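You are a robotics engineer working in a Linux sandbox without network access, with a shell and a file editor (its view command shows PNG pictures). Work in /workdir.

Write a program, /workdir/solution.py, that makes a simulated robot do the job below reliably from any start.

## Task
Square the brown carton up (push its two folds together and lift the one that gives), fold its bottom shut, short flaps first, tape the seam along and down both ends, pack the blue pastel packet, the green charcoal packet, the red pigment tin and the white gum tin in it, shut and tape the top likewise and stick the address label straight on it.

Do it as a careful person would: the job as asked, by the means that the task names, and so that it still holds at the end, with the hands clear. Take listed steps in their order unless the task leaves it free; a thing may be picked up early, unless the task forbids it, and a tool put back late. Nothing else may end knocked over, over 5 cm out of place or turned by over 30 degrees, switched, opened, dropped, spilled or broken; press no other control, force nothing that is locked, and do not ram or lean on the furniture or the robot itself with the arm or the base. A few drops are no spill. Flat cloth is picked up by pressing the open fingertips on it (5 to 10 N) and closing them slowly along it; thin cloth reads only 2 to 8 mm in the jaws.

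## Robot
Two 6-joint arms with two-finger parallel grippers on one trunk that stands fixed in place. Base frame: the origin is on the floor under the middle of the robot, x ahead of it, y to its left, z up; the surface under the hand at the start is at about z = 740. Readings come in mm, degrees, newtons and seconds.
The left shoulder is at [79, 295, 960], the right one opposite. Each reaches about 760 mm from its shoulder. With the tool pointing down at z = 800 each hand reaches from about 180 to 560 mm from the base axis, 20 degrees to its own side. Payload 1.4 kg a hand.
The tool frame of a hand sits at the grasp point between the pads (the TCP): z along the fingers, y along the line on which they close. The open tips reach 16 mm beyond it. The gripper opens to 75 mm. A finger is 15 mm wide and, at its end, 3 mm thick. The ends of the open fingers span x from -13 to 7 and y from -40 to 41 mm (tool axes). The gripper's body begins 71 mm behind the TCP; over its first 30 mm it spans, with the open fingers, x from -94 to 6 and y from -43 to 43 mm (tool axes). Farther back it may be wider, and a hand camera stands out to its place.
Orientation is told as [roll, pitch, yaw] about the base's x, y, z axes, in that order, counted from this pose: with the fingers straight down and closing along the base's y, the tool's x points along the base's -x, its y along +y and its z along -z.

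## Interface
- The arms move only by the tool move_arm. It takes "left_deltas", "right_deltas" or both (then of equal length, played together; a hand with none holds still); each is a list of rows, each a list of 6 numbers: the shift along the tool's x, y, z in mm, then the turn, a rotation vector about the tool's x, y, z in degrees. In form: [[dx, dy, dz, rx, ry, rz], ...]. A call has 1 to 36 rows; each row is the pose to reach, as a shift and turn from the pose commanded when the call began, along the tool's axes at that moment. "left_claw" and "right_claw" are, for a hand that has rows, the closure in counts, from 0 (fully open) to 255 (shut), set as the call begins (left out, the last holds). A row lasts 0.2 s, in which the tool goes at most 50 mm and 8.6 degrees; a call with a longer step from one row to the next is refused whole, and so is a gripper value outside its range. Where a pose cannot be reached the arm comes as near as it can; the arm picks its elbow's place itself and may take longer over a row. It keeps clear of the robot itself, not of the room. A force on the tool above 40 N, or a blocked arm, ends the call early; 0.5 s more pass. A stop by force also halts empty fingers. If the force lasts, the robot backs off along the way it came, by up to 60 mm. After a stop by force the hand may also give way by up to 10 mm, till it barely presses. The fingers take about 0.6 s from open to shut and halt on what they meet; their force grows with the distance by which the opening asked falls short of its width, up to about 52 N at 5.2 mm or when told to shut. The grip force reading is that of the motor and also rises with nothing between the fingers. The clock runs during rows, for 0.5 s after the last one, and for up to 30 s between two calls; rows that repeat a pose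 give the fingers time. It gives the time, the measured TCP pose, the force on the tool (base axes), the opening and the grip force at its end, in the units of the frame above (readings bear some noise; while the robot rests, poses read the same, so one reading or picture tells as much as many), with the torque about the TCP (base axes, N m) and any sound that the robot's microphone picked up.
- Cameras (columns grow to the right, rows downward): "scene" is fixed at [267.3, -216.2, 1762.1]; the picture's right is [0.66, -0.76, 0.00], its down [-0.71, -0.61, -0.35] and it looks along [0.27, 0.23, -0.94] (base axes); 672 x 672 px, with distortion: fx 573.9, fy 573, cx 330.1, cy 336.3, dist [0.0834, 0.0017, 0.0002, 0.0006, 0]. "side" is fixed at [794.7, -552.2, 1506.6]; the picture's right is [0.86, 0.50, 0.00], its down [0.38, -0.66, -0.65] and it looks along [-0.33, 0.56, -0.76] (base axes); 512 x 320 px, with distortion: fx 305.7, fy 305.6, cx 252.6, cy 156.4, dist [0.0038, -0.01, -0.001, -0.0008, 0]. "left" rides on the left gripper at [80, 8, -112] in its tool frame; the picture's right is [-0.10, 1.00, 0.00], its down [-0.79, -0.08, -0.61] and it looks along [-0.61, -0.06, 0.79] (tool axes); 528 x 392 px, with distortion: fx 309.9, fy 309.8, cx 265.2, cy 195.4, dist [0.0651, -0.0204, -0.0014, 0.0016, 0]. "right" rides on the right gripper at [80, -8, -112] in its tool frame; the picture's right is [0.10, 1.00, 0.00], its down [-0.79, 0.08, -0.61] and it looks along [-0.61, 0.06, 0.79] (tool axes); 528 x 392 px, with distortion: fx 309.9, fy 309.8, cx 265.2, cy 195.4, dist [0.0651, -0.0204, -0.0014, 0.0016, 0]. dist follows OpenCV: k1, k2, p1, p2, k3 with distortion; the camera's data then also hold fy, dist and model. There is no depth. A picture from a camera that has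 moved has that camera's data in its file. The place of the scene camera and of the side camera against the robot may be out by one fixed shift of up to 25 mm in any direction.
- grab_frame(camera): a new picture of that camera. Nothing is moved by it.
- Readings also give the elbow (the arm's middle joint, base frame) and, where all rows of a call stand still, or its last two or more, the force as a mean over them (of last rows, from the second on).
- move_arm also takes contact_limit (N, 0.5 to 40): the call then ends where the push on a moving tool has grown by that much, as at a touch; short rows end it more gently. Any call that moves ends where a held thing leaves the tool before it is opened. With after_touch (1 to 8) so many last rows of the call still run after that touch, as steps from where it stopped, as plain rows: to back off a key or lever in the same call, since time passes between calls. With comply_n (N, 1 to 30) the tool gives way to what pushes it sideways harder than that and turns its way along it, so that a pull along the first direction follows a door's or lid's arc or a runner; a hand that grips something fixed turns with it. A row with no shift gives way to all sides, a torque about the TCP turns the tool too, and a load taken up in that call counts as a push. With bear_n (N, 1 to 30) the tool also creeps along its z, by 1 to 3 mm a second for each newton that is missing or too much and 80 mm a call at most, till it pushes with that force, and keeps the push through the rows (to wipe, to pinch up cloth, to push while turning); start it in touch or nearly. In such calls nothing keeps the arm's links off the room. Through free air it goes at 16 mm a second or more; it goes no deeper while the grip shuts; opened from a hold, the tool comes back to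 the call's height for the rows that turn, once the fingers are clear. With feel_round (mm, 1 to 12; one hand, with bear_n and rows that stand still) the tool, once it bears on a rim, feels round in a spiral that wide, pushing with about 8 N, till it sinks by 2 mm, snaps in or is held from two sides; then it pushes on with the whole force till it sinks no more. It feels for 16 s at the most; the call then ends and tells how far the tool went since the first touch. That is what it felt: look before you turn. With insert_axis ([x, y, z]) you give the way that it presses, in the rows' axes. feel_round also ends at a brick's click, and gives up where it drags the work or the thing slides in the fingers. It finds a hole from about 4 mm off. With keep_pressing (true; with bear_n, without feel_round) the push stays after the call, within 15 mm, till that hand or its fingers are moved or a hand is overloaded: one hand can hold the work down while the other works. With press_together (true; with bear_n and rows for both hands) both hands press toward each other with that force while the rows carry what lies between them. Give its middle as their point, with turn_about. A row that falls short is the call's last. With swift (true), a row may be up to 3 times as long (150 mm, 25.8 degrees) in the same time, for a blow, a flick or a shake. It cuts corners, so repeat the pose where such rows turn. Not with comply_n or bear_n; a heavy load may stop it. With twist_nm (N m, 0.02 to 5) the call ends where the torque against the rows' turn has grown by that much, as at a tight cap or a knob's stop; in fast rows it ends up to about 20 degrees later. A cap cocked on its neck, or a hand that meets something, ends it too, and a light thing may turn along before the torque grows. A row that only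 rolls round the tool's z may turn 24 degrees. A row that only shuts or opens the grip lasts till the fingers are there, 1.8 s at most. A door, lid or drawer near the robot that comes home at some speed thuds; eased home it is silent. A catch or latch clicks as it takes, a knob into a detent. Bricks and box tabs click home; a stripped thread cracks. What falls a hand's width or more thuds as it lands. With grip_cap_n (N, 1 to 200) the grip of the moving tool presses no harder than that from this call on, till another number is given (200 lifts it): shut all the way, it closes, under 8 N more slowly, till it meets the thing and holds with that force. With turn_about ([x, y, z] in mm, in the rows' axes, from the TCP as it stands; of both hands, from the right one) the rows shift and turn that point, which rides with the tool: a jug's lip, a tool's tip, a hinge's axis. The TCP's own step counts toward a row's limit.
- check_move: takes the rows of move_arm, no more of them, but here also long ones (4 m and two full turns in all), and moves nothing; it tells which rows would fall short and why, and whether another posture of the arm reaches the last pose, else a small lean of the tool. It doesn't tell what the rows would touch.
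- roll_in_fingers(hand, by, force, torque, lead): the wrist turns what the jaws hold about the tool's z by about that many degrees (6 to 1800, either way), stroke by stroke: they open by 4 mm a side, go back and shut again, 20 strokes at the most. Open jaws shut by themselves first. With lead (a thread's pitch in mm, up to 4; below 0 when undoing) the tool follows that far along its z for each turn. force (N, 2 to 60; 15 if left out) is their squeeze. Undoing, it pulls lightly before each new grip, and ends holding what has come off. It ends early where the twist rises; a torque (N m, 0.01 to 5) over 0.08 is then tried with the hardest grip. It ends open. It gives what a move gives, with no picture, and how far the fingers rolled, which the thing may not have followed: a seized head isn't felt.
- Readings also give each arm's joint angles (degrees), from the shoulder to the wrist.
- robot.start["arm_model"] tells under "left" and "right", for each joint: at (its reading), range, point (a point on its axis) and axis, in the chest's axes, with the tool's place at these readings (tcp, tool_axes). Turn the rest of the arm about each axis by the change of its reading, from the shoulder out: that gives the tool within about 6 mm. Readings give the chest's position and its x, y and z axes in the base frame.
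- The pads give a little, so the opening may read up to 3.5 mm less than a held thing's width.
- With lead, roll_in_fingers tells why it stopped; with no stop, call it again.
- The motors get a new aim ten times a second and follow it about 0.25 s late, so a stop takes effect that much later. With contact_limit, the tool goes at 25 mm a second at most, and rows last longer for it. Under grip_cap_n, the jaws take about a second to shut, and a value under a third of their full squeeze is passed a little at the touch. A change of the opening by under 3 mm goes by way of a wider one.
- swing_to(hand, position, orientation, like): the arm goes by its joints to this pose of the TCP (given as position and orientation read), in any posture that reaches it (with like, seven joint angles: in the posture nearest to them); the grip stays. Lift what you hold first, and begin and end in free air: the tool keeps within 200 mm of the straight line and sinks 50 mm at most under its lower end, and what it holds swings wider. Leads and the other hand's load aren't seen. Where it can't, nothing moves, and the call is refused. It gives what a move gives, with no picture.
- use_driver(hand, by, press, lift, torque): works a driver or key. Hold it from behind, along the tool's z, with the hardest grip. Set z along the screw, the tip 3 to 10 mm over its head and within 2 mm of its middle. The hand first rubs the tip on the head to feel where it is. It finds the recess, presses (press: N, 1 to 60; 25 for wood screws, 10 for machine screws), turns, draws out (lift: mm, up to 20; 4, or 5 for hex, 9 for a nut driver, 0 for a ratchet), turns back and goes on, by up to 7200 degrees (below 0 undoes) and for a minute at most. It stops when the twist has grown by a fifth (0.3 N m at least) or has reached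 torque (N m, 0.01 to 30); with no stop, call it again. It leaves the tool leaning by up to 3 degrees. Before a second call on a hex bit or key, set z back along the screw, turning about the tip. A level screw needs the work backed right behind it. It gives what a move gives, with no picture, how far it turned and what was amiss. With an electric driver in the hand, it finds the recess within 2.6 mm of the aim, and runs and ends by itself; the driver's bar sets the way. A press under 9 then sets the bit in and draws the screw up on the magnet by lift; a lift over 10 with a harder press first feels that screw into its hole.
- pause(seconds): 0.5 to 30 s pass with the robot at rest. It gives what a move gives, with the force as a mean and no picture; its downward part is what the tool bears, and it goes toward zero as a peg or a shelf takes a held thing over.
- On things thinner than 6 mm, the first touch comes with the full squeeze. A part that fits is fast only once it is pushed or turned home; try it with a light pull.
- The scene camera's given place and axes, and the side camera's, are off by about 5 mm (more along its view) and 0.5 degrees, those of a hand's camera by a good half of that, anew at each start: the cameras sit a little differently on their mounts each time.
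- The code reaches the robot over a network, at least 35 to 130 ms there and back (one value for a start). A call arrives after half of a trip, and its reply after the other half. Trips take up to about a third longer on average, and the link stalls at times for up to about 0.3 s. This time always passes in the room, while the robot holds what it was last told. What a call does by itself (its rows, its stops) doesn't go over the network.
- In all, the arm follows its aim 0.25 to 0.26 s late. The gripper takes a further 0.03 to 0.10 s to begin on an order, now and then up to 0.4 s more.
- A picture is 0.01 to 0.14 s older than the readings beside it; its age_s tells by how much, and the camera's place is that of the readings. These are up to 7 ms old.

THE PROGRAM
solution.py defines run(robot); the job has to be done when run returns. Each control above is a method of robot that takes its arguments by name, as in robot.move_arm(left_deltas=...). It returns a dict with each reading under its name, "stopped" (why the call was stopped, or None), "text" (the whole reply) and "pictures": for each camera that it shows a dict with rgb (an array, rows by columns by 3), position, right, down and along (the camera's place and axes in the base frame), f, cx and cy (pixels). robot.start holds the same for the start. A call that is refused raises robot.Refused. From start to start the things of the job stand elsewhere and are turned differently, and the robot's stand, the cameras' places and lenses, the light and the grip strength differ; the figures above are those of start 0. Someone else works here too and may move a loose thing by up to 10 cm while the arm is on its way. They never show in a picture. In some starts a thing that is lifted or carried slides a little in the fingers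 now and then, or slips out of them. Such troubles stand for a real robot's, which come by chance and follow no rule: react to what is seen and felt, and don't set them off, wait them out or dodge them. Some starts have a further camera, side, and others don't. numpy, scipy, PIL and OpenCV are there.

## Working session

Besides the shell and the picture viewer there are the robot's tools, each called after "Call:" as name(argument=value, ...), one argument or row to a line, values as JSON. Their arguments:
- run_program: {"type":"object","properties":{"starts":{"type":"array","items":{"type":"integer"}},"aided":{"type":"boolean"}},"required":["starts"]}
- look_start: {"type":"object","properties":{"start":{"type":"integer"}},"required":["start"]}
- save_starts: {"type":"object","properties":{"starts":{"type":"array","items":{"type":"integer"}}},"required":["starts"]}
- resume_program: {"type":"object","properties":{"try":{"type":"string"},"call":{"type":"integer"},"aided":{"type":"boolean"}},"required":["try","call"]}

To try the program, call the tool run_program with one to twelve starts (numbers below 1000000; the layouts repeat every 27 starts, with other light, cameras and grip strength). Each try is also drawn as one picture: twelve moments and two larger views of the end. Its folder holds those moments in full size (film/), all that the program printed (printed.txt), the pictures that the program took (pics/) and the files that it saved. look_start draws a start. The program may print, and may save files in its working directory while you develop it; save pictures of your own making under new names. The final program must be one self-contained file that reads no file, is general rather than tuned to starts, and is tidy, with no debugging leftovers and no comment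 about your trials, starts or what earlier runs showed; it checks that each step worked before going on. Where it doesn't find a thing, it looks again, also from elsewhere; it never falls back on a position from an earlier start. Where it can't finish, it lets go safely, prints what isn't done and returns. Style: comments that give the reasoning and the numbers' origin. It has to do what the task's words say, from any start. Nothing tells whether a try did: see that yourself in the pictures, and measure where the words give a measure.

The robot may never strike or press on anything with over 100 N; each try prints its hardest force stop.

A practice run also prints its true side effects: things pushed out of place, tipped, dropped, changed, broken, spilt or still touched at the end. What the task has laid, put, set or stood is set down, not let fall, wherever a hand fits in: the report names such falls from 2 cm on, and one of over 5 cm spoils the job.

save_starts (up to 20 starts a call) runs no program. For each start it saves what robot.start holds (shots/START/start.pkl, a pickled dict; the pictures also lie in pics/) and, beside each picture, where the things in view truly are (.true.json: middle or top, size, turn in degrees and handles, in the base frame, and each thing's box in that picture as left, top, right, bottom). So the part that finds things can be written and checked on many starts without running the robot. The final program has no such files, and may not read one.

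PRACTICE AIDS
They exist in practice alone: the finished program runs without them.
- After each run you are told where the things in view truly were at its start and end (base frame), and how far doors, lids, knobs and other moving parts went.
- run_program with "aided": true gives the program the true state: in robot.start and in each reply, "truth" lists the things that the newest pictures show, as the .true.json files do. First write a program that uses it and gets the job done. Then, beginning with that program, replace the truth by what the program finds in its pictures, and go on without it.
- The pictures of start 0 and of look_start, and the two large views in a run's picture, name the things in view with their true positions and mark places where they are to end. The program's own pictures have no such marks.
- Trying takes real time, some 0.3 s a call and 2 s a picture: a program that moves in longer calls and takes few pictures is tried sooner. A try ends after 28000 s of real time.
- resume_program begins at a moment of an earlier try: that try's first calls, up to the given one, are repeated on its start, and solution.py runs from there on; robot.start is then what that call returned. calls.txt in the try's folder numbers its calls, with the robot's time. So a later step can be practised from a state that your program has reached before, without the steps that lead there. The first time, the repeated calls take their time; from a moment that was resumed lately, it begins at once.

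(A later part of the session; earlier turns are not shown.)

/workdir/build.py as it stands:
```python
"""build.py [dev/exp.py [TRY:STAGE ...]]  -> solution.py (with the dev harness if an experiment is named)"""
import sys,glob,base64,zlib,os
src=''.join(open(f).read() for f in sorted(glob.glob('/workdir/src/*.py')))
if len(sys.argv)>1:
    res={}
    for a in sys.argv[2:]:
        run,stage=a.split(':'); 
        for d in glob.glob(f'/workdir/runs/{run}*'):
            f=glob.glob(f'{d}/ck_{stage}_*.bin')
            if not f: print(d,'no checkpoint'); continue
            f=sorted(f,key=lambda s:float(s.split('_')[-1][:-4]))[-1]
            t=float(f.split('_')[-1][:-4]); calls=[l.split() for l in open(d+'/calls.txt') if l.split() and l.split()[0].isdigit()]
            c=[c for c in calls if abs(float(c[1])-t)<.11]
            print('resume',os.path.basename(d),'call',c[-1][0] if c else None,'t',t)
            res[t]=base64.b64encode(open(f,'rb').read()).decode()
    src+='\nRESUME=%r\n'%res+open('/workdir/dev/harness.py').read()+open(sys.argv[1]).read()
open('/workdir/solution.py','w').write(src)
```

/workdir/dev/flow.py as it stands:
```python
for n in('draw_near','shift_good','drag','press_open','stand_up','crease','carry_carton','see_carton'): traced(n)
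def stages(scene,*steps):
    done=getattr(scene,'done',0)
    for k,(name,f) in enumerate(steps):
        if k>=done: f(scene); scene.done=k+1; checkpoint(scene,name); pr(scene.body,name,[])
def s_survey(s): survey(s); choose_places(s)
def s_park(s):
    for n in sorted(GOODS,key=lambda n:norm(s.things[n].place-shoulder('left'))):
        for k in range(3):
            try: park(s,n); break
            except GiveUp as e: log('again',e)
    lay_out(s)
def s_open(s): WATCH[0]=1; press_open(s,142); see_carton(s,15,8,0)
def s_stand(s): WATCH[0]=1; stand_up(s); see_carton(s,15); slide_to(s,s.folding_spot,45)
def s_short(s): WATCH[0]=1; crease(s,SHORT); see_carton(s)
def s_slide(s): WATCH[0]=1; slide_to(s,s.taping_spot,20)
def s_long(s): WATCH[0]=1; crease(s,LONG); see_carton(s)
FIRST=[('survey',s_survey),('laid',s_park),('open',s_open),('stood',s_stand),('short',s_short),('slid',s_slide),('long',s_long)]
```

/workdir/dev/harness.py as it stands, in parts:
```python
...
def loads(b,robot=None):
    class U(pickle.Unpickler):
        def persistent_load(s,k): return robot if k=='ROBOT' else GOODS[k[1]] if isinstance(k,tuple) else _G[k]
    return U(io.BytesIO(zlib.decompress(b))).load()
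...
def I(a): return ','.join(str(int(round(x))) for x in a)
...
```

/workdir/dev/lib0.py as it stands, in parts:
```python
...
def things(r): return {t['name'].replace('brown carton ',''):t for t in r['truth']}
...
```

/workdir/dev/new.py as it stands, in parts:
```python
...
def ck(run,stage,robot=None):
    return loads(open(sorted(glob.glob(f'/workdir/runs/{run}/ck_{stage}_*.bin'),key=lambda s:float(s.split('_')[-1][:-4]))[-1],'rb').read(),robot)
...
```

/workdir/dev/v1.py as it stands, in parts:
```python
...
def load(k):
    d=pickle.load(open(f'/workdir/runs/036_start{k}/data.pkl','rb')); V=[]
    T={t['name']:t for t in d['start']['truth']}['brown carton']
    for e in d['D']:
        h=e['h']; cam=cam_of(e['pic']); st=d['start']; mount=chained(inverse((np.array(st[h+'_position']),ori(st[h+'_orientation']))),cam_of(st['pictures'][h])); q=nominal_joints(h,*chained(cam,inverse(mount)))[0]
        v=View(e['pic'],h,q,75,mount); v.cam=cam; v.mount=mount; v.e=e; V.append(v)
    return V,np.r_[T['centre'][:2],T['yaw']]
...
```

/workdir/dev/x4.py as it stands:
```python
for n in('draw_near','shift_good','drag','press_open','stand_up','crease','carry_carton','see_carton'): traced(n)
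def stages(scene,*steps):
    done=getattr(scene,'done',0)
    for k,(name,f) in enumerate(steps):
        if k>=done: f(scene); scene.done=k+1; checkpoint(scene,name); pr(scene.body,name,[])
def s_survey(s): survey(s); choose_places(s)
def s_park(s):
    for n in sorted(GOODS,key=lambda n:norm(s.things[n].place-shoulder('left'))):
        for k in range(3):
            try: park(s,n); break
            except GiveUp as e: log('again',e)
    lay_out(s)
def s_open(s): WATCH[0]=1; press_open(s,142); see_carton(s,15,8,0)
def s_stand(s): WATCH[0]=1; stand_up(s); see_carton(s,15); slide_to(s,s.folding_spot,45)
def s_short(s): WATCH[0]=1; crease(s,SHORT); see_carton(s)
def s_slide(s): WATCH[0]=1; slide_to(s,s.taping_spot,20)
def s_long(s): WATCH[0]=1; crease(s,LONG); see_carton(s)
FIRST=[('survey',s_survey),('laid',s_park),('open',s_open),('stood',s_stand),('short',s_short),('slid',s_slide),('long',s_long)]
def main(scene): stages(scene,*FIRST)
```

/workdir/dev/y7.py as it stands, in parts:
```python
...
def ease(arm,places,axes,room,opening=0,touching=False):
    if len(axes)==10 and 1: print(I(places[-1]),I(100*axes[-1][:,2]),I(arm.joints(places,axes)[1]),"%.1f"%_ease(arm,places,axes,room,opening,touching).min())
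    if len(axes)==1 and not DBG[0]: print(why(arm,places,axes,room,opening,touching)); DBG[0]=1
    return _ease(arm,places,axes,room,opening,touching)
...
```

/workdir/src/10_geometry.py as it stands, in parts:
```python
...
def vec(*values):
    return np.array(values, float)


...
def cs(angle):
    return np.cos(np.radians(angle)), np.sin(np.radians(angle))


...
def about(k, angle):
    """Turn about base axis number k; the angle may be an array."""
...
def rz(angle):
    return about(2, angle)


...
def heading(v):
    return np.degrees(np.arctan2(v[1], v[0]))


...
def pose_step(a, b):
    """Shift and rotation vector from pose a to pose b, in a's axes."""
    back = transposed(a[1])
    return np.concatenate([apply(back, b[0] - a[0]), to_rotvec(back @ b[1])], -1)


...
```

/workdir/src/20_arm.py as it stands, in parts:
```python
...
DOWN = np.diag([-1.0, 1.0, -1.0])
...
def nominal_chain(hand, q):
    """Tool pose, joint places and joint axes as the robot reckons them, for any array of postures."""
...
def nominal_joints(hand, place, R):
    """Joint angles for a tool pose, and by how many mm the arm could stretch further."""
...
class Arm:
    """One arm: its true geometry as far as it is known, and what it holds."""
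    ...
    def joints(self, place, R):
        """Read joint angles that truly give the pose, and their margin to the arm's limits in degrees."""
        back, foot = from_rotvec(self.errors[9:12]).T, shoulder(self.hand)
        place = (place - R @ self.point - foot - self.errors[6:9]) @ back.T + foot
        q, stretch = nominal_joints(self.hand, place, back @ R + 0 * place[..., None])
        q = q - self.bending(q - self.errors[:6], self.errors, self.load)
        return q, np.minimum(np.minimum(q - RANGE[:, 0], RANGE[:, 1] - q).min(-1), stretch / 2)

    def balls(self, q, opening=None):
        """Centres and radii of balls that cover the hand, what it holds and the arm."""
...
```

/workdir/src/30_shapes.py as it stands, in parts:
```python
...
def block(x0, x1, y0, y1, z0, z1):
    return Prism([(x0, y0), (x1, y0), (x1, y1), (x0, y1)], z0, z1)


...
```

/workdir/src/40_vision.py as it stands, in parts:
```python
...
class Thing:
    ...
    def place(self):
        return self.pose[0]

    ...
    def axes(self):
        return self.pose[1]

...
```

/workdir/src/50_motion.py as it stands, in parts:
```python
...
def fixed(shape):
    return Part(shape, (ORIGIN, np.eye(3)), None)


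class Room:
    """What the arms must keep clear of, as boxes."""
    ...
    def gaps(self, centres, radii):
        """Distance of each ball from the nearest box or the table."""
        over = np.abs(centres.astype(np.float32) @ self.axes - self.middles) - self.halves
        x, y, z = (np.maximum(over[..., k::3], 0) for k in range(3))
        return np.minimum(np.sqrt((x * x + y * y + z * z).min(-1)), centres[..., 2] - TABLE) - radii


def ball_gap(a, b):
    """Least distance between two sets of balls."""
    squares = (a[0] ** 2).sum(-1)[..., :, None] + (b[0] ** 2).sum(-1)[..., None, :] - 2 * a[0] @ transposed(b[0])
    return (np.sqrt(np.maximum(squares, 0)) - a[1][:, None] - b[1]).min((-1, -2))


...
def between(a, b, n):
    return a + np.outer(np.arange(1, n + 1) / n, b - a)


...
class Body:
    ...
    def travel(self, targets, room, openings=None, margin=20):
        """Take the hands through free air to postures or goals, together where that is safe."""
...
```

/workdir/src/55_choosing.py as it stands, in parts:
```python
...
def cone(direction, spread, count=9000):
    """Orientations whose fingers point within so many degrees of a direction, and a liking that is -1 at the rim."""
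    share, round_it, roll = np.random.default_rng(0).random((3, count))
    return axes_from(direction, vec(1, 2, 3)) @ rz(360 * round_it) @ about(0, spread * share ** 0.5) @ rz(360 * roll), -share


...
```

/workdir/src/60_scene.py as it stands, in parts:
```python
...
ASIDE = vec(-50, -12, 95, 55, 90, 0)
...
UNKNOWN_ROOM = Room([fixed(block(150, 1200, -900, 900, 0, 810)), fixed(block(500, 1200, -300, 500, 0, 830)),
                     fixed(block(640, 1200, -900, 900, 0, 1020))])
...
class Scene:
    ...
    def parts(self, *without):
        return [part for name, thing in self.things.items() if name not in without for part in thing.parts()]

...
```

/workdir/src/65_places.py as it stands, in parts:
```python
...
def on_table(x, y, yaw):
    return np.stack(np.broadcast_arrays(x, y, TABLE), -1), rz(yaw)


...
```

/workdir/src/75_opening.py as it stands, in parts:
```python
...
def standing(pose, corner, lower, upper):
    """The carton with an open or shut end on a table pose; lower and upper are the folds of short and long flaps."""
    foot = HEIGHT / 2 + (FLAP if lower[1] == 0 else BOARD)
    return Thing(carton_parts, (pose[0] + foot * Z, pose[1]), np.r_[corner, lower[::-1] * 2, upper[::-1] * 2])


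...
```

```bash
cd /workdir && grep -rhoi ".\{60\}\(trunk\|itself\|own body\|too near\|too close\).\{80\}" runs/*/printed.txt runs/*/log.txt 2>/dev/null | sort | uniq | head -5; grep -l check_move dev/*.py; cat > dev/x5.py <<'E'
def main(scene):
    body=scene.body; ND=np.array([-Z,X,-Y]).T; RG=about(1,-8)@np.diag([1.,-1,-1]); PG=vec(-192,33.5,-3)
    body.travel({'left':ASIDE},UNKNOWN_ROOM); shown=0
    for h,phi in((-40,54),(-55,54),(-70,54)):
      for z in(876,794):
        s=''
        for y in(-20,-70,-120):
          s+=' y%d:'%y
          for x in range(500,330,-10):
            A=rz(h)@about(1,-phi)@ND; P=vec(x,y,z+5)-136*rz(h)[:,0]+A@PG; R=A@RG
            q0=body.drives['right'].sent; q=nominal_joints('right',P,R)[0]
            rows=pose_step(nominal_chain('right',q0),nominal_chain('right',between(q0,q,8)))
            r=body.robot.check_move(right_deltas=rows.tolist())
            if shown<1: print(r['text'][:300]); shown=1; ok=r['text']
            if r['text']!=ok:
                if shown<3: print(r['text'][:420]); shown+=1
                c=nominal_chain('right',q); s+=' x%d wrist %s p4 %s'%(x,I(c.points[4]),I(c.points[3])); break
        print(h,z,s)
E
python build.py dev/x5.py
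```

```text
(no output)
```

Call:
run_program(
  starts=[0],
  aided=true,
)

```text
start 0: the program ran to its end; ended at 21 s after 291 calls; force stops 0; side effects: none; picture: runs/042_start0/film.png
truly, at the start (base frame, mm): brown carton middle [450.0, -11.0, 742.0], turned -94.0 degrees; blue pastel packet middle [522.0, 183.0, 752.0], turned 84.0 degrees; brown carton inside top [405.0, -9.0, 828.0], turned -94.0 degrees; green charcoal packet middle [449.0, 226.0, 751.0], turned -95.0 degrees; red pigment tin middle [548.0, 316.0, 761.0], turned -129.0 degrees; white gum tin middle [680.0, 86.0, 758.0], turned 86.0 degrees; address label middle [644.0, 208.0, 815.0], turned -85.0 degrees; brown carton front bottom flap middle [356.0, -5.0, 742.0], turned to 0.0 degrees (shut 90.0, open 0.0); brown carton back bottom flap middle [345.0, -175.0, 752.0], turned to 0.0 degrees (shut 90.0, open 0.0); brown carton left bottom flap middle [362.0, 29.0, 749.0], turned to 0.0 degrees (shut 90.0, open 0.0); brown carton back wall middle [439.0, -181.0, 752.0], turned to 178.0 degrees (shut 90.0, open 0.0); brown carton left wall middle [452.0, 24.0, 749.0], turned to 2.0 degrees (shut 90.0, open 0.0); brown carton front top flap middle [543.0, -17.0, 742.0], turned to 0.0 degrees (shut 90.0, open 0.0); brown carton left top flap middle [542.0, 18.0, 749.0], turned to 0.0 degrees (shut 90.0, open 0.0); brown carton back top flap middle [532.0, -187.0, 752.0], turned to 0.0 degrees (shut 90.0, open 0.0); label feeder middle [670.0, 210.0, 777.0], turned -85.0 degrees
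truly, at the end (base frame, mm): brown carton middle [450.0, -11.0, 742.0], turned -94.0 degrees; blue pastel packet middle [522.0, 183.0, 752.0], turned 84.0 degrees; brown carton inside top [405.0, -9.0, 828.0], turned -94.0 degrees; green charcoal packet middle [449.0, 226.0, 751.0], turned -95.0 degrees; red pigment tin middle [548.0, 316.0, 761.0], turned -129.0 degrees; white gum tin middle [680.0, 86.0, 758.0], turned 86.0 degrees; address label middle [644.0, 208.0, 815.0], turned -85.0 degrees; brown carton front bottom flap middle [356.0, -5.0, 742.0], turned to 0.0 degrees (shut 90.0, open 0.0); brown carton back bottom flap middle [345.0, -175.0, 752.0], turned to 0.0 degrees (shut 90.0, open 0.0); brown carton left bottom flap middle [362.0, 29.0, 749.0], turned to 0.0 degrees (shut 90.0, open 0.0); brown carton back wall middle [439.0, -181.0, 752.0], turned to 178.0 degrees (shut 90.0, open 0.0); brown carton left wall middle [452.0, 24.0, 749.0], turned to 2.0 degrees (shut 90.0, open 0.0); brown carton front top flap middle [543.0, -17.0, 742.0], turned to 0.0 degrees (shut 90.0, open 0.0); brown carton left top flap middle [542.0, 18.0, 749.0], turned to 0.0 degrees (shut 90.0, open 0.0); brown carton back top flap middle [532.0, -187.0, 752.0], turned to 0.0 degrees (shut 90.0, open 0.0)
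truly, parts that move: brown carton front bottom flap turns from 90 (shut) to 0 (open) degrees: 0 at the start, 0 to 0 on the way, 0 at the end; brown carton back bottom flap turns from 90 (shut) to 0 (open) degrees: 0 at the start, 0 to 0 on the way, 0 at the end; brown carton left bottom flap turns from 90 (shut) to 0 (open) degrees: 0 at the start, 0 to 0 on the way, 0 at the end; brown carton back wall turns from 90 (shut) to 0 (open) degrees: 178 at the start, 178 to 178 on the way, 178 at the end; brown carton left wall turns from 90 (shut) to 0 (open) degrees: 2 at the start, 2 to 2 on the way, 2 at the end; brown carton front top flap turns from 90 (shut) to 0 (open) degrees: 0 at the start, 0 to 0 on the way, 0 at the end; brown carton left top flap turns from 90 (shut) to 0 (open) degrees: 0 at the start, 0 to 0 on the way, 0 at the end; brown carton back top flap turns from 90 (shut) to 0 (open) degrees: 0 at the start, 0 to 0 on the way, 0 at the end
every row is in reach
right hand would fall short: row 8 (row 8: the arm would meet the robot's body; short by 5.0 mm and 1.0 degrees; no clear posture reaches the last pose from here; it does with the tool turned by [-10.0, 11.0, -2.0] degrees about the base axes)
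right hand would fall short: row 8 (row 8: the arm would meet the robot's body; short by 20.0 mm and 4.0 degrees; no clear posture reaches the last pose from here; it does with the tool turned by [-8.0, 9.0, 9.0] degrees about the base axes)
-40 876  y-20: x370 wrist 21,70,1060 p4 28,-3,1070 y-70: x350 wrist 1,20,1060 p4 14,-52,1071 y-120: x350 wrist 1,-30,1060 p4 16,-101,1072
-40 794  y-20: x370 wrist 21,70,978 p4 28,-3,988 y-70: x350 wrist 1,20,978 p4 14,-52,989 y-120: x350 wrist 1,-30,978 p4 16,-101,990
-55 876  y-20: x340 wrist 26,158,1060 p4 31,85,1075 y-70: y-120:
-55 794  y-20: x370 wrist 56,158,978 p4 56,85,991 y-70: y-120:
-70 876  y-20: x360 wrist 102,233,1060 p4 97,161,1079 y-70: y-120:
-70 794  y-20: x350 wrist 92,233,978 p4 88,162,998 y-70: y-120:
```

```bash
cd /workdir && cat > dev/g5.py <<'E'
exec(open('/workdir/dev/new.py').read())
a=Arm('right'); PG=vec(-192,33.5,-3); a.load=(3.9,vec(60,-15,0)); L=Arm('left')
Room.ROBOT=[Room.ROBOT[0],fixed(block(-200,10,-150,150,0,1150)),fixed(block(5,115,245,355,0,1030)),fixed(block(5,115,-355,-245,0,1030))]
ND=np.array([-Z,X,-Y]).T
K=vec((155,10,-20),(135.5,6,-20),(135.5,54,-15),(124,74,-10),(110,66,-5),(20,66,0),(-20,66,0),(-75,66,20),(-105,66,35),(-140,66,50),(-138,44,54),(-136,5,54),(-136,5,30),(-160,5,45))
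c,s_=cs(np.arange(0,360,45))
GB=vec(*[(x,33.5,0,19) for x in(-280,-250,-220)],*[(-107+36*i,60.5+36*j,z,20) for i,j in zip(c,s_) for z in(-8,8)],*[(x,y,z,15) for x,y in((0,0),(-25,15),(-50,10)) for z in(-14,14)])
R0=Room([]); C,lk=cone(-Z,70,3000)
def test(tilt,x,y,h):
    RG=about(1,-tilt)@np.diag([1.,-1,-1]); a.point=RG.T@-PG; a.held=np.c_[(GB[:,:3]-PG)@RG,GB[:,3]]; a.opening=22; out=[]
    for lower in((0,0),(90,90)):
        t=standing(on_table(x,y,h),90,lower,(90,90)); room=Room(t.parts())
        P=t.place+np.c_[K[:,0],0*K[:,0],K[:,1]]@rz(h).T; q,m=a.joints(P,rz(h)@about(1,-K[:,2])@ND@RG); B=a.balls(q)
        def left(p,A,keys,op):
            e=ease(L,p,A,room,op,True); ok=np.isfinite(e)
            if not ok.any(): return -9
            b=L.balls(L.joints(p,A[ok])[0],op); g=np.min([ball_gap(b,(B[0][k],B[1])) for k in keys],0)
            return np.max(e[ok]+np.minimum(g/20,1)-1)
        A=rz(h)@about(1,-np.arange(20,61,5))@DOWN
        hold=left(t.place+t.axes@vec(-80,0,56),A,range(7),75)
        side=max(left(t.place+t.axes@vec(u,58,57),C,range(6,14),0) for u in(-10,30,70))
        out.append((m.min(),R0.gaps(*B).min(),hold,side))
    return np.min(out,0)
for x in(400,440,490):
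  for y in(-20,-70,-120):
    print(x,y,*['|%d: %d %d %.1f %.1f'%(h,*test(8,x,y,h)) for h in(-30,-38,-46,-54,-62)])
E
python dev/g5.py
```

```text
400 -20 |-30: 16 -25 0.0 0.0 |-38: 17 -25 0.0 0.0 |-46: 20 -25 0.0 -1.1 |-54: 22 -25 0.0 -1.9 |-62: 23 -13 0.0 -2.7
400 -70 |-30: 9 -25 0.0 0.0 |-38: 13 -25 0.0 0.0 |-46: 18 -25 0.0 0.0 |-54: 18 -25 0.0 -1.7 |-62: 17 -13 0.0 -2.3
400 -120 |-30: -2 -25 0.0 0.0 |-38: 4 -25 0.0 0.0 |-46: 9 -25 0.0 0.0 |-54: 13 -25 0.0 -0.6 |-62: 12 -13 0.0 -2.6
440 -20 |-30: 16 -14 0.0 0.0 |-38: 24 -11 0.0 0.0 |-46: 25 -7 0.0 -1.6 |-54: 27 8 0.0 -2.3 |-62: 29 17 0.0 -2.9
440 -70 |-30: 13 -14 0.0 0.0 |-38: 19 -11 0.0 0.0 |-46: 23 -7 0.0 -0.4 |-54: 26 8 0.0 -2.3 |-62: 25 17 0.0 -2.7
440 -120 |-30: 2 -14 0.0 0.0 |-38: 10 -11 0.0 0.0 |-46: 15 -7 0.0 0.0 |-54: 20 8 0.0 -1.1 |-62: 21 17 0.0 -2.8
490 -20 |-30: -7 3 0.0 0.0 |-38: 11 16 0.0 -0.2 |-46: 31 17 0.0 -2.0 |-54: 33 17 0.0 -2.8 |-62: 30 24 0.0 -2.9
490 -70 |-30: -9 4 0.0 0.0 |-38: 9 16 0.0 0.0 |-46: 26 17 0.0 -0.9 |-54: 34 17 0.0 -2.8 |-62: 35 24 0.0 -3.0
490 -120 |-30: -13 4 0.0 0.0 |-38: 4 16 0.0 0.0 |-46: 21 17 0.0 0.0 |-54: 27 17 0.0 -1.7 |-62: 31 24 0.0 -2.9
```

```bash
cd /workdir && cat > dev/g6.py <<'E'
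exec(open('/workdir/dev/new.py').read())
S={k:loads(open(f'dev/sc{k}.bin','rb').read()) for k in(1,5,8,12,18,23)}
S.update({k:ck(f'038_start{k}','survey') for k in(13,24)})
for k,s in S.items():
    e=vec(s.edges[0],0); c=s.things['card']; f=s.things['feeder']; print(k,'e%d'%e[0],'card',I(c.place[:2]-e),'%d'%heading(c.axes[:,0]),'feeder',I(f.place[:2]-e),'%d'%heading(f.axes[:,0]))
L=pickle.load(open('dev/layouts.pkl','rb')); print(type(L),len(L)); x=L[0] if not isinstance(L,dict) else next(iter(L.values())); print(str(x)[:400])
E
python dev/g6.py
```

```text
1 e300 card 458,-264 -90 feeder 391,100 -90
5 e368 card 442,-212 -99 feeder 431,167 -55
8 e304 card 466,-364 -90 feeder 373,50 -121
12 e252 card 454,-244 -87 feeder 420,69 -72
18 e304 card 462,-380 -84 feeder 436,-50 -76
23 e264 card 426,-396 -96 feeder 428,18 -82
13 e208 card 422,-248 -87 feeder 428,171 -54
24 e308 card 478,-120 -96 feeder 327,291 -72
<class 'dict'> 27
{'edges': (np.float64(282.0), np.float64(464.0)), 'blue packet': ([522.0, 183.0], 84.0), 'green packet': ([449.0, 226.0], -95.0), 'red tin': ([548.0, 316.0], -129.0), 'white tin': ([680.0, 86.0], 86.0), 'feeder': ([670.0, 210.0], -85.0), 'carton': ([450.0, -11.0], -94.0), 'card': ([718.0, -192.0], np.float64(-87.0)), 'gun': ([650.0, -460.0], np.float64(10.0))}
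```

```bash
cd /workdir && wc -l src/* dev/flow.py dev/x4.py build.py && ls dev runs 2>/dev/null | head -100
```

```text
    9 src/00_head.py
   96 src/10_geometry.py
  157 src/20_arm.py
   42 src/30_shapes.py
   68 src/35_things.py
  303 src/40_vision.py
   63 src/45_finding.py
  352 src/50_motion.py
   58 src/55_choosing.py
  164 src/60_scene.py
   59 src/65_places.py
  199 src/70_goods.py
  142 src/75_opening.py
  123 src/80_folding.py
   18 dev/flow.py
   19 dev/x4.py
   17 build.py
 1889 total
dev:
cal1.pkl
cal1.py
cal12.pkl
cal13.pkl
cal18.pkl
cal19.pkl
cal2.py
cal23.pkl
cal3.py
cal5.pkl
cal6.pkl
cal8.pkl
cal9.pkl
caldata.pkl
camlib.py
e1.py
e10.py
e11.py
e12.py
e13.py
e14.py
e15.py
e16.py
e17.py
e18.py
e19.py
e2.py
e20.py
e21.py
e3.py
e4.py
e5.py
e6.py
e7.py
e8.py
e9.py
fit1.py
flow.py
g1.py
g2.py
g3.py
g4.py
g5.py
g6.py
hand.py
harness.py
layouts.pkl
lib0.py
look1.py
new.py
pre.py
s1.py
s2.py
s3.py
s4.py
s5.py
s6.py
s7.py
s8.py
sc1.bin
sc12.bin
sc18.bin
sc23.bin
sc5.bin
sc8.bin
steps.py
tr.py
v1.py
v10.py
v11.py
v2.py
v3.py
v4.py
v5.py
v6.py
v7.py
v8.py
v9.py
w1.py
w2.py
w3.py
w4.py
w5.py
w6.py
w7.py
w8.py
x1.py
x2.py
x3.py
x4.py
x5.py
y1.py
y2.py
y3.py
y4.py
y5.py
y6.py
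y7.py
y8.py
```

```bash
cd /workdir && cat src/50_motion.py
```

```text
# ---------------------------------------------------------------- moving

class GiveUp(Exception):
    """A step could not be done."""


def fixed(shape):
    return Part(shape, (ORIGIN, np.eye(3)), None)


class Room:
    """What the arms must keep clear of, as boxes."""

    # The robot's own bench, which carries the arms, and the space between them that it guards.
    ROBOT = [fixed(block(-200, 170, -390, 390, 0, 919)), fixed(block(-200, 110, -120, 120, 0, 1050))]

    def __init__(self, parts):
        parts = [*self.ROBOT, *parts]
        self.axes = np.hstack([part.pose[1] for part in parts]).astype(np.float32)
        self.middles = np.hstack([part.pose[0] @ part.pose[1] + part.shape.middle for part in parts]).astype(np.float32)
        self.halves = np.hstack([part.shape.half for part in parts]).astype(np.float32)

    def gaps(self, centres, radii):
        """Distance of each ball from the nearest box or the table."""
        over = np.abs(centres.astype(np.float32) @ self.axes - self.middles) - self.halves
        x, y, z = (np.maximum(over[..., k::3], 0) for k in range(3))
        return np.minimum(np.sqrt((x * x + y * y + z * z).min(-1)), centres[..., 2] - TABLE) - radii


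def ball_gap(a, b):
    """Least distance between two sets of balls."""
    squares = (a[0] ** 2).sum(-1)[..., :, None] + (b[0] ** 2).sum(-1)[..., None, :] - 2 * a[0] @ transposed(b[0])
    return (np.sqrt(np.maximum(squares, 0)) - a[1][:, None] - b[1]).min((-1, -2))


def other(hand):
    return HANDS[hand == "left"]


# About how many mm the hand's farthest point goes for a degree of each joint.
SWEEP = vec(8, 8, 7, 4.5, 3.5, 2)
# The joints' stiffness in N m per degree, their friction in degrees (a fixed part and a part per N m),
# and how far they sink for each N m of gravity; all from comparing commands with readings.
STIFFNESS = np.radians(vec(80, 80, 80, 10, 10, 10))
FRICTION, FRICTION_RISE = vec(0.33, 0.16, 0.56, 0.8, 0.85, 0.85), vec(0.13, 0.18, 0.13, 1, 1, 1)
SINKING = vec(0, 0.035, 0.05, 0.1, 0.65, 0.3)
# A row may go 50 mm and 8.6 degrees.
ROW_SHIFT, ROW_TURN, MOST_ROWS = 46, 8.1, 36

Goal = namedtuple("Goal", "place axes force", defaults=(None, ORIGIN))


def between(a, b, n):
    return a + np.outer(np.arange(1, n + 1) / n, b - a)


def find_way(start, end, gap, margin):
    """Postures from start to end, joined by straight lines on which gap(postures) stays over the margin.

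    Near an end that is itself closer than that, no more is asked than to draw away.
    """
    ends = np.array([start, end])
    at_ends = gap(ends) - 1.5

    def distance(a, b):
        return norm((a - b) * SWEEP)

    def free_part(a, b):
        way = between(a, b, int(distance(a, b) / 18) + 1)
        need = np.minimum(margin, (at_ends + 0.12 * distance(way[:, None], ends)).min(1))
        return way[:np.r_[gap(way) < need, True].argmax()], len(way)

    def free(a, b):
        way, n = free_part(a, b)
        return len(way) == n

    if free(start, end):
        return [end]
    rng = np.random.default_rng(0)
    trees = [[start], [end]]
    parents = [[-1], [-1]]

    def grow(k, target):
        i = int(np.argmin(distance(np.array(trees[k]), target)))
        way, n = free_part(trees[k][i], target)
        for q in way[::-4][::-1]:
            trees[k].append(q)
            parents[k].append(i)
            i = len(trees[k]) - 1
        return i, len(way) == n

    def branch(k, i):
        return [] if i < 0 else branch(k, parents[k][i]) + [trees[k][i]]

    for count in range(600):
        k = count % 2
        target = trees[k][rng.integers(len(trees[k]))] + rng.normal(0, 18, 6) - vec(0, 8, 0, 0, 0, 0)
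        i = grow(k, target.clip(RANGE[:, 0] + 2, RANGE[:, 1] - 2))[0]
        j, met = grow(1 - k, trees[k][i])
        if met:
            way = (branch(k, i) + branch(1 - k, j)[-2::-1])[::1 - 2 * k]
            break
    else:
        return None
    for sweep in range(3):
        if sweep:
            way = [start, *np.vstack([between(a, b, 5) for a, b in zip(way, way[1:])])]
        short, i = [way[0]], 0
        while i < len(way) - 1:
            i = next((j for j in range(len(way) - 1, i + 1, -1) if free(way[i], way[j])), i + 1)
            short.append(way[i])
        way = short
    return way[1:]


class Drive:
    """What one arm has been told, and the allowance for its soft, sticking joints."""

    def __init__(self, arm, q):
        self.arm = arm
        self.aim = q                    # the joint readings that are wanted
        self.sent = q                   # the joint angles that are commanded
        self.force = ORIGIN             # the wanted push on the work
        self.sense = np.zeros(6)        # the way in which each joint moved last
        self.trim = np.zeros(6)
        # Learnt for each joint: the error of FRICTION as a share of it, and a fixed offset.
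        self.learnt = np.zeros((6, 2))
        self.doubt = np.tile(np.diag([0.2, 0.3]) ** 2, (6, 1, 1))

    def allowances(self, q, force):
        """The lead that holds posture and force, and the further lead that overcomes friction."""
        c = nominal_chain(self.arm.hand, q)
        bare, loaded = gravity_torques(c, NO_LOAD), gravity_torques(c, self.arm.load)
        push = torques(c, c.place + c.axes @ self.arm.point, force)
        lead = (push + bare - loaded) / STIFFNESS - SINKING * bare + self.learnt[:, 1] + self.trim
        return lead, (FRICTION + FRICTION_RISE * np.abs(loaded - push)) * (1 + self.learnt[:, 0])

    def commands(self, qs, forces):
        lead, friction = self.allowances(qs, forces)
        senses = []
        for step in np.diff(np.vstack([self.aim, qs]), axis=0):
            self.sense = np.where(np.abs(step) > 0.02, np.sign(step), self.sense)
            senses.append(self.sense)
        self.aim, self.force = qs[-1], forces[-1]
        return (qs + lead + friction * senses).clip(RANGE[:, 0] + 0.3, RANGE[:, 1] - 0.3)

    def learn(self, q, moved):
        """One Kalman step for each joint that has come to rest after a clear move through free air."""
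        row = np.c_[self.sense * self.allowances(q, ORIGIN)[1], np.ones(6)] * moved[:, None]
        self.doubt = self.doubt + np.diag([0.02, 0.04]) ** 2
        gain = apply(self.doubt, row)
        gain /= ((gain * row).sum(1) + 0.25 ** 2)[:, None]
        self.learnt += gain * (self.aim - q).clip(-3, 3)[:, None]
        self.doubt = self.doubt - gain[:, :, None] * (row[:, None, :] @ self.doubt)

    def felt(self, q):
        """The push on the work, from how far the joints lag behind their commands."""
        c = nominal_chain(self.arm.hand, q)
        lead, friction = self.allowances(q, ORIGIN)
        J = np.cross(c.hinges, c.place + c.axes @ self.arm.point - c.points) / 1000 / STIFFNESS[:, None]
        return np.linalg.lstsq(J / friction[:, None], (self.sent - q - lead) / friction, rcond=None)[0]


class Body:
    """The two arms, moved by goals for their true tool poses."""

    def __init__(self, robot):
        self.robot, self.reply = robot, robot.start
        self.arms = {hand: Arm(hand) for hand in HANDS}
        self.drives = {hand: Drive(self.arms[hand], self.q(hand)) for hand in HANDS}
        self.heard = []

    def q(self, hand):
        return np.array(self.reply[hand + "_joint angles"], float)[JOINTS]

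    def pose(self, hand):
        return self.arms[hand].pose(self.q(hand))

    def aim(self, hand):
        return Goal(*self.arms[hand].pose(self.drives[hand].aim), self.drives[hand].force)

    def felt(self, hand):
        return self.drives[hand].felt(self.q(hand))

    def opening(self, hand):
        return self.reply[hand + "_opening"]

    def note(self, reply):
        self.reply = reply
        self.heard += re.findall(r"rip|snap|thud", str(reply.get("heard", "")))

    def wait(self, seconds):
        self.note(self.robot.pause(seconds=seconds))

    def send(self, commands, openings=None, **options):
        """Play rows of commanded joint angles.  False if the robot ended the move early."""
        ways = {hand: np.vstack([self.drives[hand].sent, qs]) for hand, qs in commands.items()}
        splits = 1
        for hand, way in ways.items():
            c = nominal_chain(hand, way)
            steps = pose_step((c.place[:-1], c.axes[:-1]), (c.place[1:], c.axes[1:]))
            splits = np.maximum(splits, np.ceil(np.maximum(norm(steps[:, :3]) / ROW_SHIFT, norm(steps[:, 3:]) / ROW_TURN)))
        ways = {hand: np.vstack([between(a, b, int(n)) for a, b, n in zip(way, way[1:], splits)])
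                for hand, way in ways.items()}
        for hand, opening in (openings or {}).items():
            self.arms[hand].opening = max(opening, 0)
            options[hand + "_claw"] = int(round(255 * (1 - np.clip(opening, 0, 75) / 75)))
        for first in range(0, int(splits.sum()), MOST_ROWS):
            for hand, way in ways.items():
                rows, drive = way[first:first + MOST_ROWS], self.drives[hand]
                options[hand + "_deltas"] = pose_step(nominal_chain(hand, drive.sent), nominal_chain(hand, rows)).tolist()
                drive.sent = rows[-1]
            self.note(self.robot.move_arm(**options))
            fell_short = any("out of reach" in key for key in self.reply)
            if self.reply["stopped"] or fell_short:
                # From here on the robot counts from where the hands are.
                for hand in ways:
                    drive = self.drives[hand]
                    drive.aim = drive.sent = self.q(hand)
                    drive.force, drive.trim = ORIGIN, np.zeros(6)
                    drive.doubt = drive.doubt + fell_short * np.diag([0, 1.0])
                return False
        return True

    def play(self, ways, openings=None, **options):
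        """Follow, for each hand, rows of (wanted joint readings, wanted push); the shorter way waits at its end."""
        n = max(len(qs) for qs, _ in ways.values())
        padded = {hand: [np.pad(rows, ((0, n - len(rows)), (0, 0)), "edge") for rows in way] for hand, way in ways.items()}
        return self.send({hand: self.drives[hand].commands(*way) for hand, way in padded.items()}, openings, **options)

    def move(self, goals, openings=None, step=25, rows=1, rest=0, **options):
        """Straight lines through each hand's goals, all hands keeping in step.

        A line takes at least so many rows, none longer than step; rest adds rows that stand still.
        """
        goals = {hand: [way] if isinstance(way, Goal) else list(way) for hand, way in goals.items()}
        last = {hand: self.aim(hand) for hand in goals}
        lines = {hand: [] for hand in goals}
        for stage in zip(*goals.values()):
            stage = {hand: goal._replace(axes=last[hand].axes) if goal.axes is None else goal
                     for hand, goal in zip(goals, stage)}
            steps = {hand: pose_step(last[hand], goal) for hand, goal in stage.items()}
            n = int(np.ceil(max(rows, *(max(norm(s[:3]) / step, norm(s[3:]) / 7) for s in steps.values()))))
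            for hand, goal in stage.items():
                lines[hand].append((*stepped(last[hand], between(np.zeros(6), steps[hand], n)),
                                    between(last[hand].force, goal.force, n)))
            last = stage
        ways = {}
        for hand, line in lines.items():
            places, axes, forces = (np.concatenate(column + (column[-1][-1:],) * rest) for column in zip(*line))
            qs, margins = self.arms[hand].joints(places, axes)
            if margins.min() < -8:
                raise GiveUp(f"the {hand} hand cannot reach {places[margins.argmin()].round()}")
            ways[hand] = qs.clip(RANGE[:, 0], RANGE[:, 1]), forces
        if not self.play(ways, openings, **options) and self.reply["stopped"]:
            raise GiveUp("a move was stopped: " + self.reply["stopped"])

    def grip(self, hand, opening, rows=3, **options):
        return self.send({hand: [self.drives[hand].sent] * rows}, {hand: opening}, **options)

    def settle(self, *hands, within=1.5):
        """Take out what is left between aim and reading, in free air."""
        for _ in range(3):
            commands = {}
            for hand in hands:
                drive = self.drives[hand]
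                miss = drive.aim - self.q(hand)
                if norm(self.aim(hand).place - self.pose(hand)[0]) > within or np.abs(miss).max() > 1:
                    far = np.abs(miss) * SWEEP > 0.8
                    drive.trim = drive.trim + far * miss * np.where(np.sign(miss) == drive.sense, 0.9, 0.3)
                    drive.sense = np.where(far, np.sign(miss), drive.sense)
                    commands[hand] = drive.commands(np.tile(drive.aim, (2, 1)), np.tile(drive.force, (2, 1)))
            if not commands:
                return
            self.send(commands)

    def gap_function(self, hand, room, beside):
        """How near postures of one arm come to the room and to the other arm at the posture beside."""
        others = self.arms[other(hand)].balls(beside)

        def gap(qs):
            balls = self.arms[hand].balls(qs)
            return np.minimum(room.gaps(*balls).min(-1), ball_gap(balls, others) - 8)
        return gap

    def paced(self, hand, way):
        """Rows along a chain of postures, slower at its corners so that they are not cut."""
        rows = []
        for a, b in zip([self.drives[hand].aim, *way], way):
            fine = nominal_chain(hand, np.vstack([a, between(a, b, 8)]))
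            steps = pose_step((fine.place[:-1], fine.axes[:-1]), (fine.place[1:], fine.axes[1:]))
            n = int(8 * max(norm(steps[:, :3]).max() / 43, norm(steps[:, 3:]).max() / 7.6)) + 1
            rows.append(a + np.outer(np.r_[np.arange(0.5, n), n] / n, b - a))
        return np.vstack(rows)

    def travel(self, targets, room, openings=None, margin=20):
        """Take the hands through free air to postures or goals, together where that is safe."""
        targets = {hand: self.arms[hand].joints(*target[:2])[0] if isinstance(target, Goal) else target
                   for hand, target in targets.items()}
        targets = {hand: q.clip(RANGE[:, 0] + 0.5, RANGE[:, 1] - 0.5) for hand, q in targets.items()
                   if hand in (openings or {}) or np.abs(q - self.drives[hand].aim).max() > 0.1}
        if not targets:
            return
        for hand, opening in (openings or {}).items():
            self.arms[hand].opening = max(opening, self.arms[hand].opening)
        for order in (list(targets), list(targets)[::-1])[:len(targets)]:
            now, ways = {hand: self.drives[hand].aim for hand in HANDS}, {}
            for hand in order:
                gap = self.gap_function(hand, room, now[other(hand)])
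                way = gap(targets[hand]) > -4 and find_way(now[hand], targets[hand], gap, margin)
                if not way:
                    break
                ways[hand], now[hand] = self.paced(hand, way), targets[hand]
            else:
                break
        else:
            raise GiveUp("no free way for the " + " and ".join(targets) + " hand")
        if len(ways) == 2:
            # The second hand sets off as early as it can without meeting the first.
            first, second = order
            for delay in (*range(0, len(ways[first]), 3), len(ways[first])):
                late = np.vstack([np.tile(self.drives[second].aim, (delay, 1)), ways[second]])
                n = max(len(late), len(ways[first]))
                both = [self.arms[hand].balls(np.pad(qs, ((0, n - len(qs)), (0, 0)), "edge"))
                        for hand, qs in ((first, ways[first]), (second, late))]
                gaps = ball_gap(*both)
                if gaps.min() > min(40, gaps[0] - 3, gaps[-1] - 3):
                    break
            ways[second] = late
        for hand in ways:
            self.drives[hand].trim = np.zeros(6)
        if self.play({hand: (qs, np.zeros((len(qs), 3))) for hand, qs in ways.items()}, openings):
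            for hand, qs in ways.items():
                self.drives[hand].learn(self.q(hand), np.abs(qs[-1] - qs[max(0, len(qs) - 6)]) > 1.5)
        elif self.reply["stopped"] or margin > 25:
            raise GiveUp("a move through free air was stopped")
        else:
            self.travel(targets, room, openings, margin + 20)

    def carry_low(self, hand, goal, room):
        """Take what the hand holds to above the goal, no higher than needed, so that a slip would do no harm."""
        here, gap = self.aim(hand), self.gap_function(hand, room, self.drives[other(hand)].aim)
        for rise in (16, 35, 60, 100):
            level = max(goal.place[2] + rise, here.place[2])
            start, end = (Goal(vec(*pose.place[:2], level), pose.axes) for pose in (here, goal))
            q, margin = self.arms[hand].joints(*poses_between(start, end, 30))
            if margin.min() > 0 and gap(q).min() > min(8, gap(q[[0, -1]]).min() - 1):
                return self.move({hand: [start, end]}, step=25)
        self.move({hand: Goal(here.place + 40 * Z)})
        self.travel({hand: Goal(goal.place + 55 * Z, goal.axes)}, room)
```

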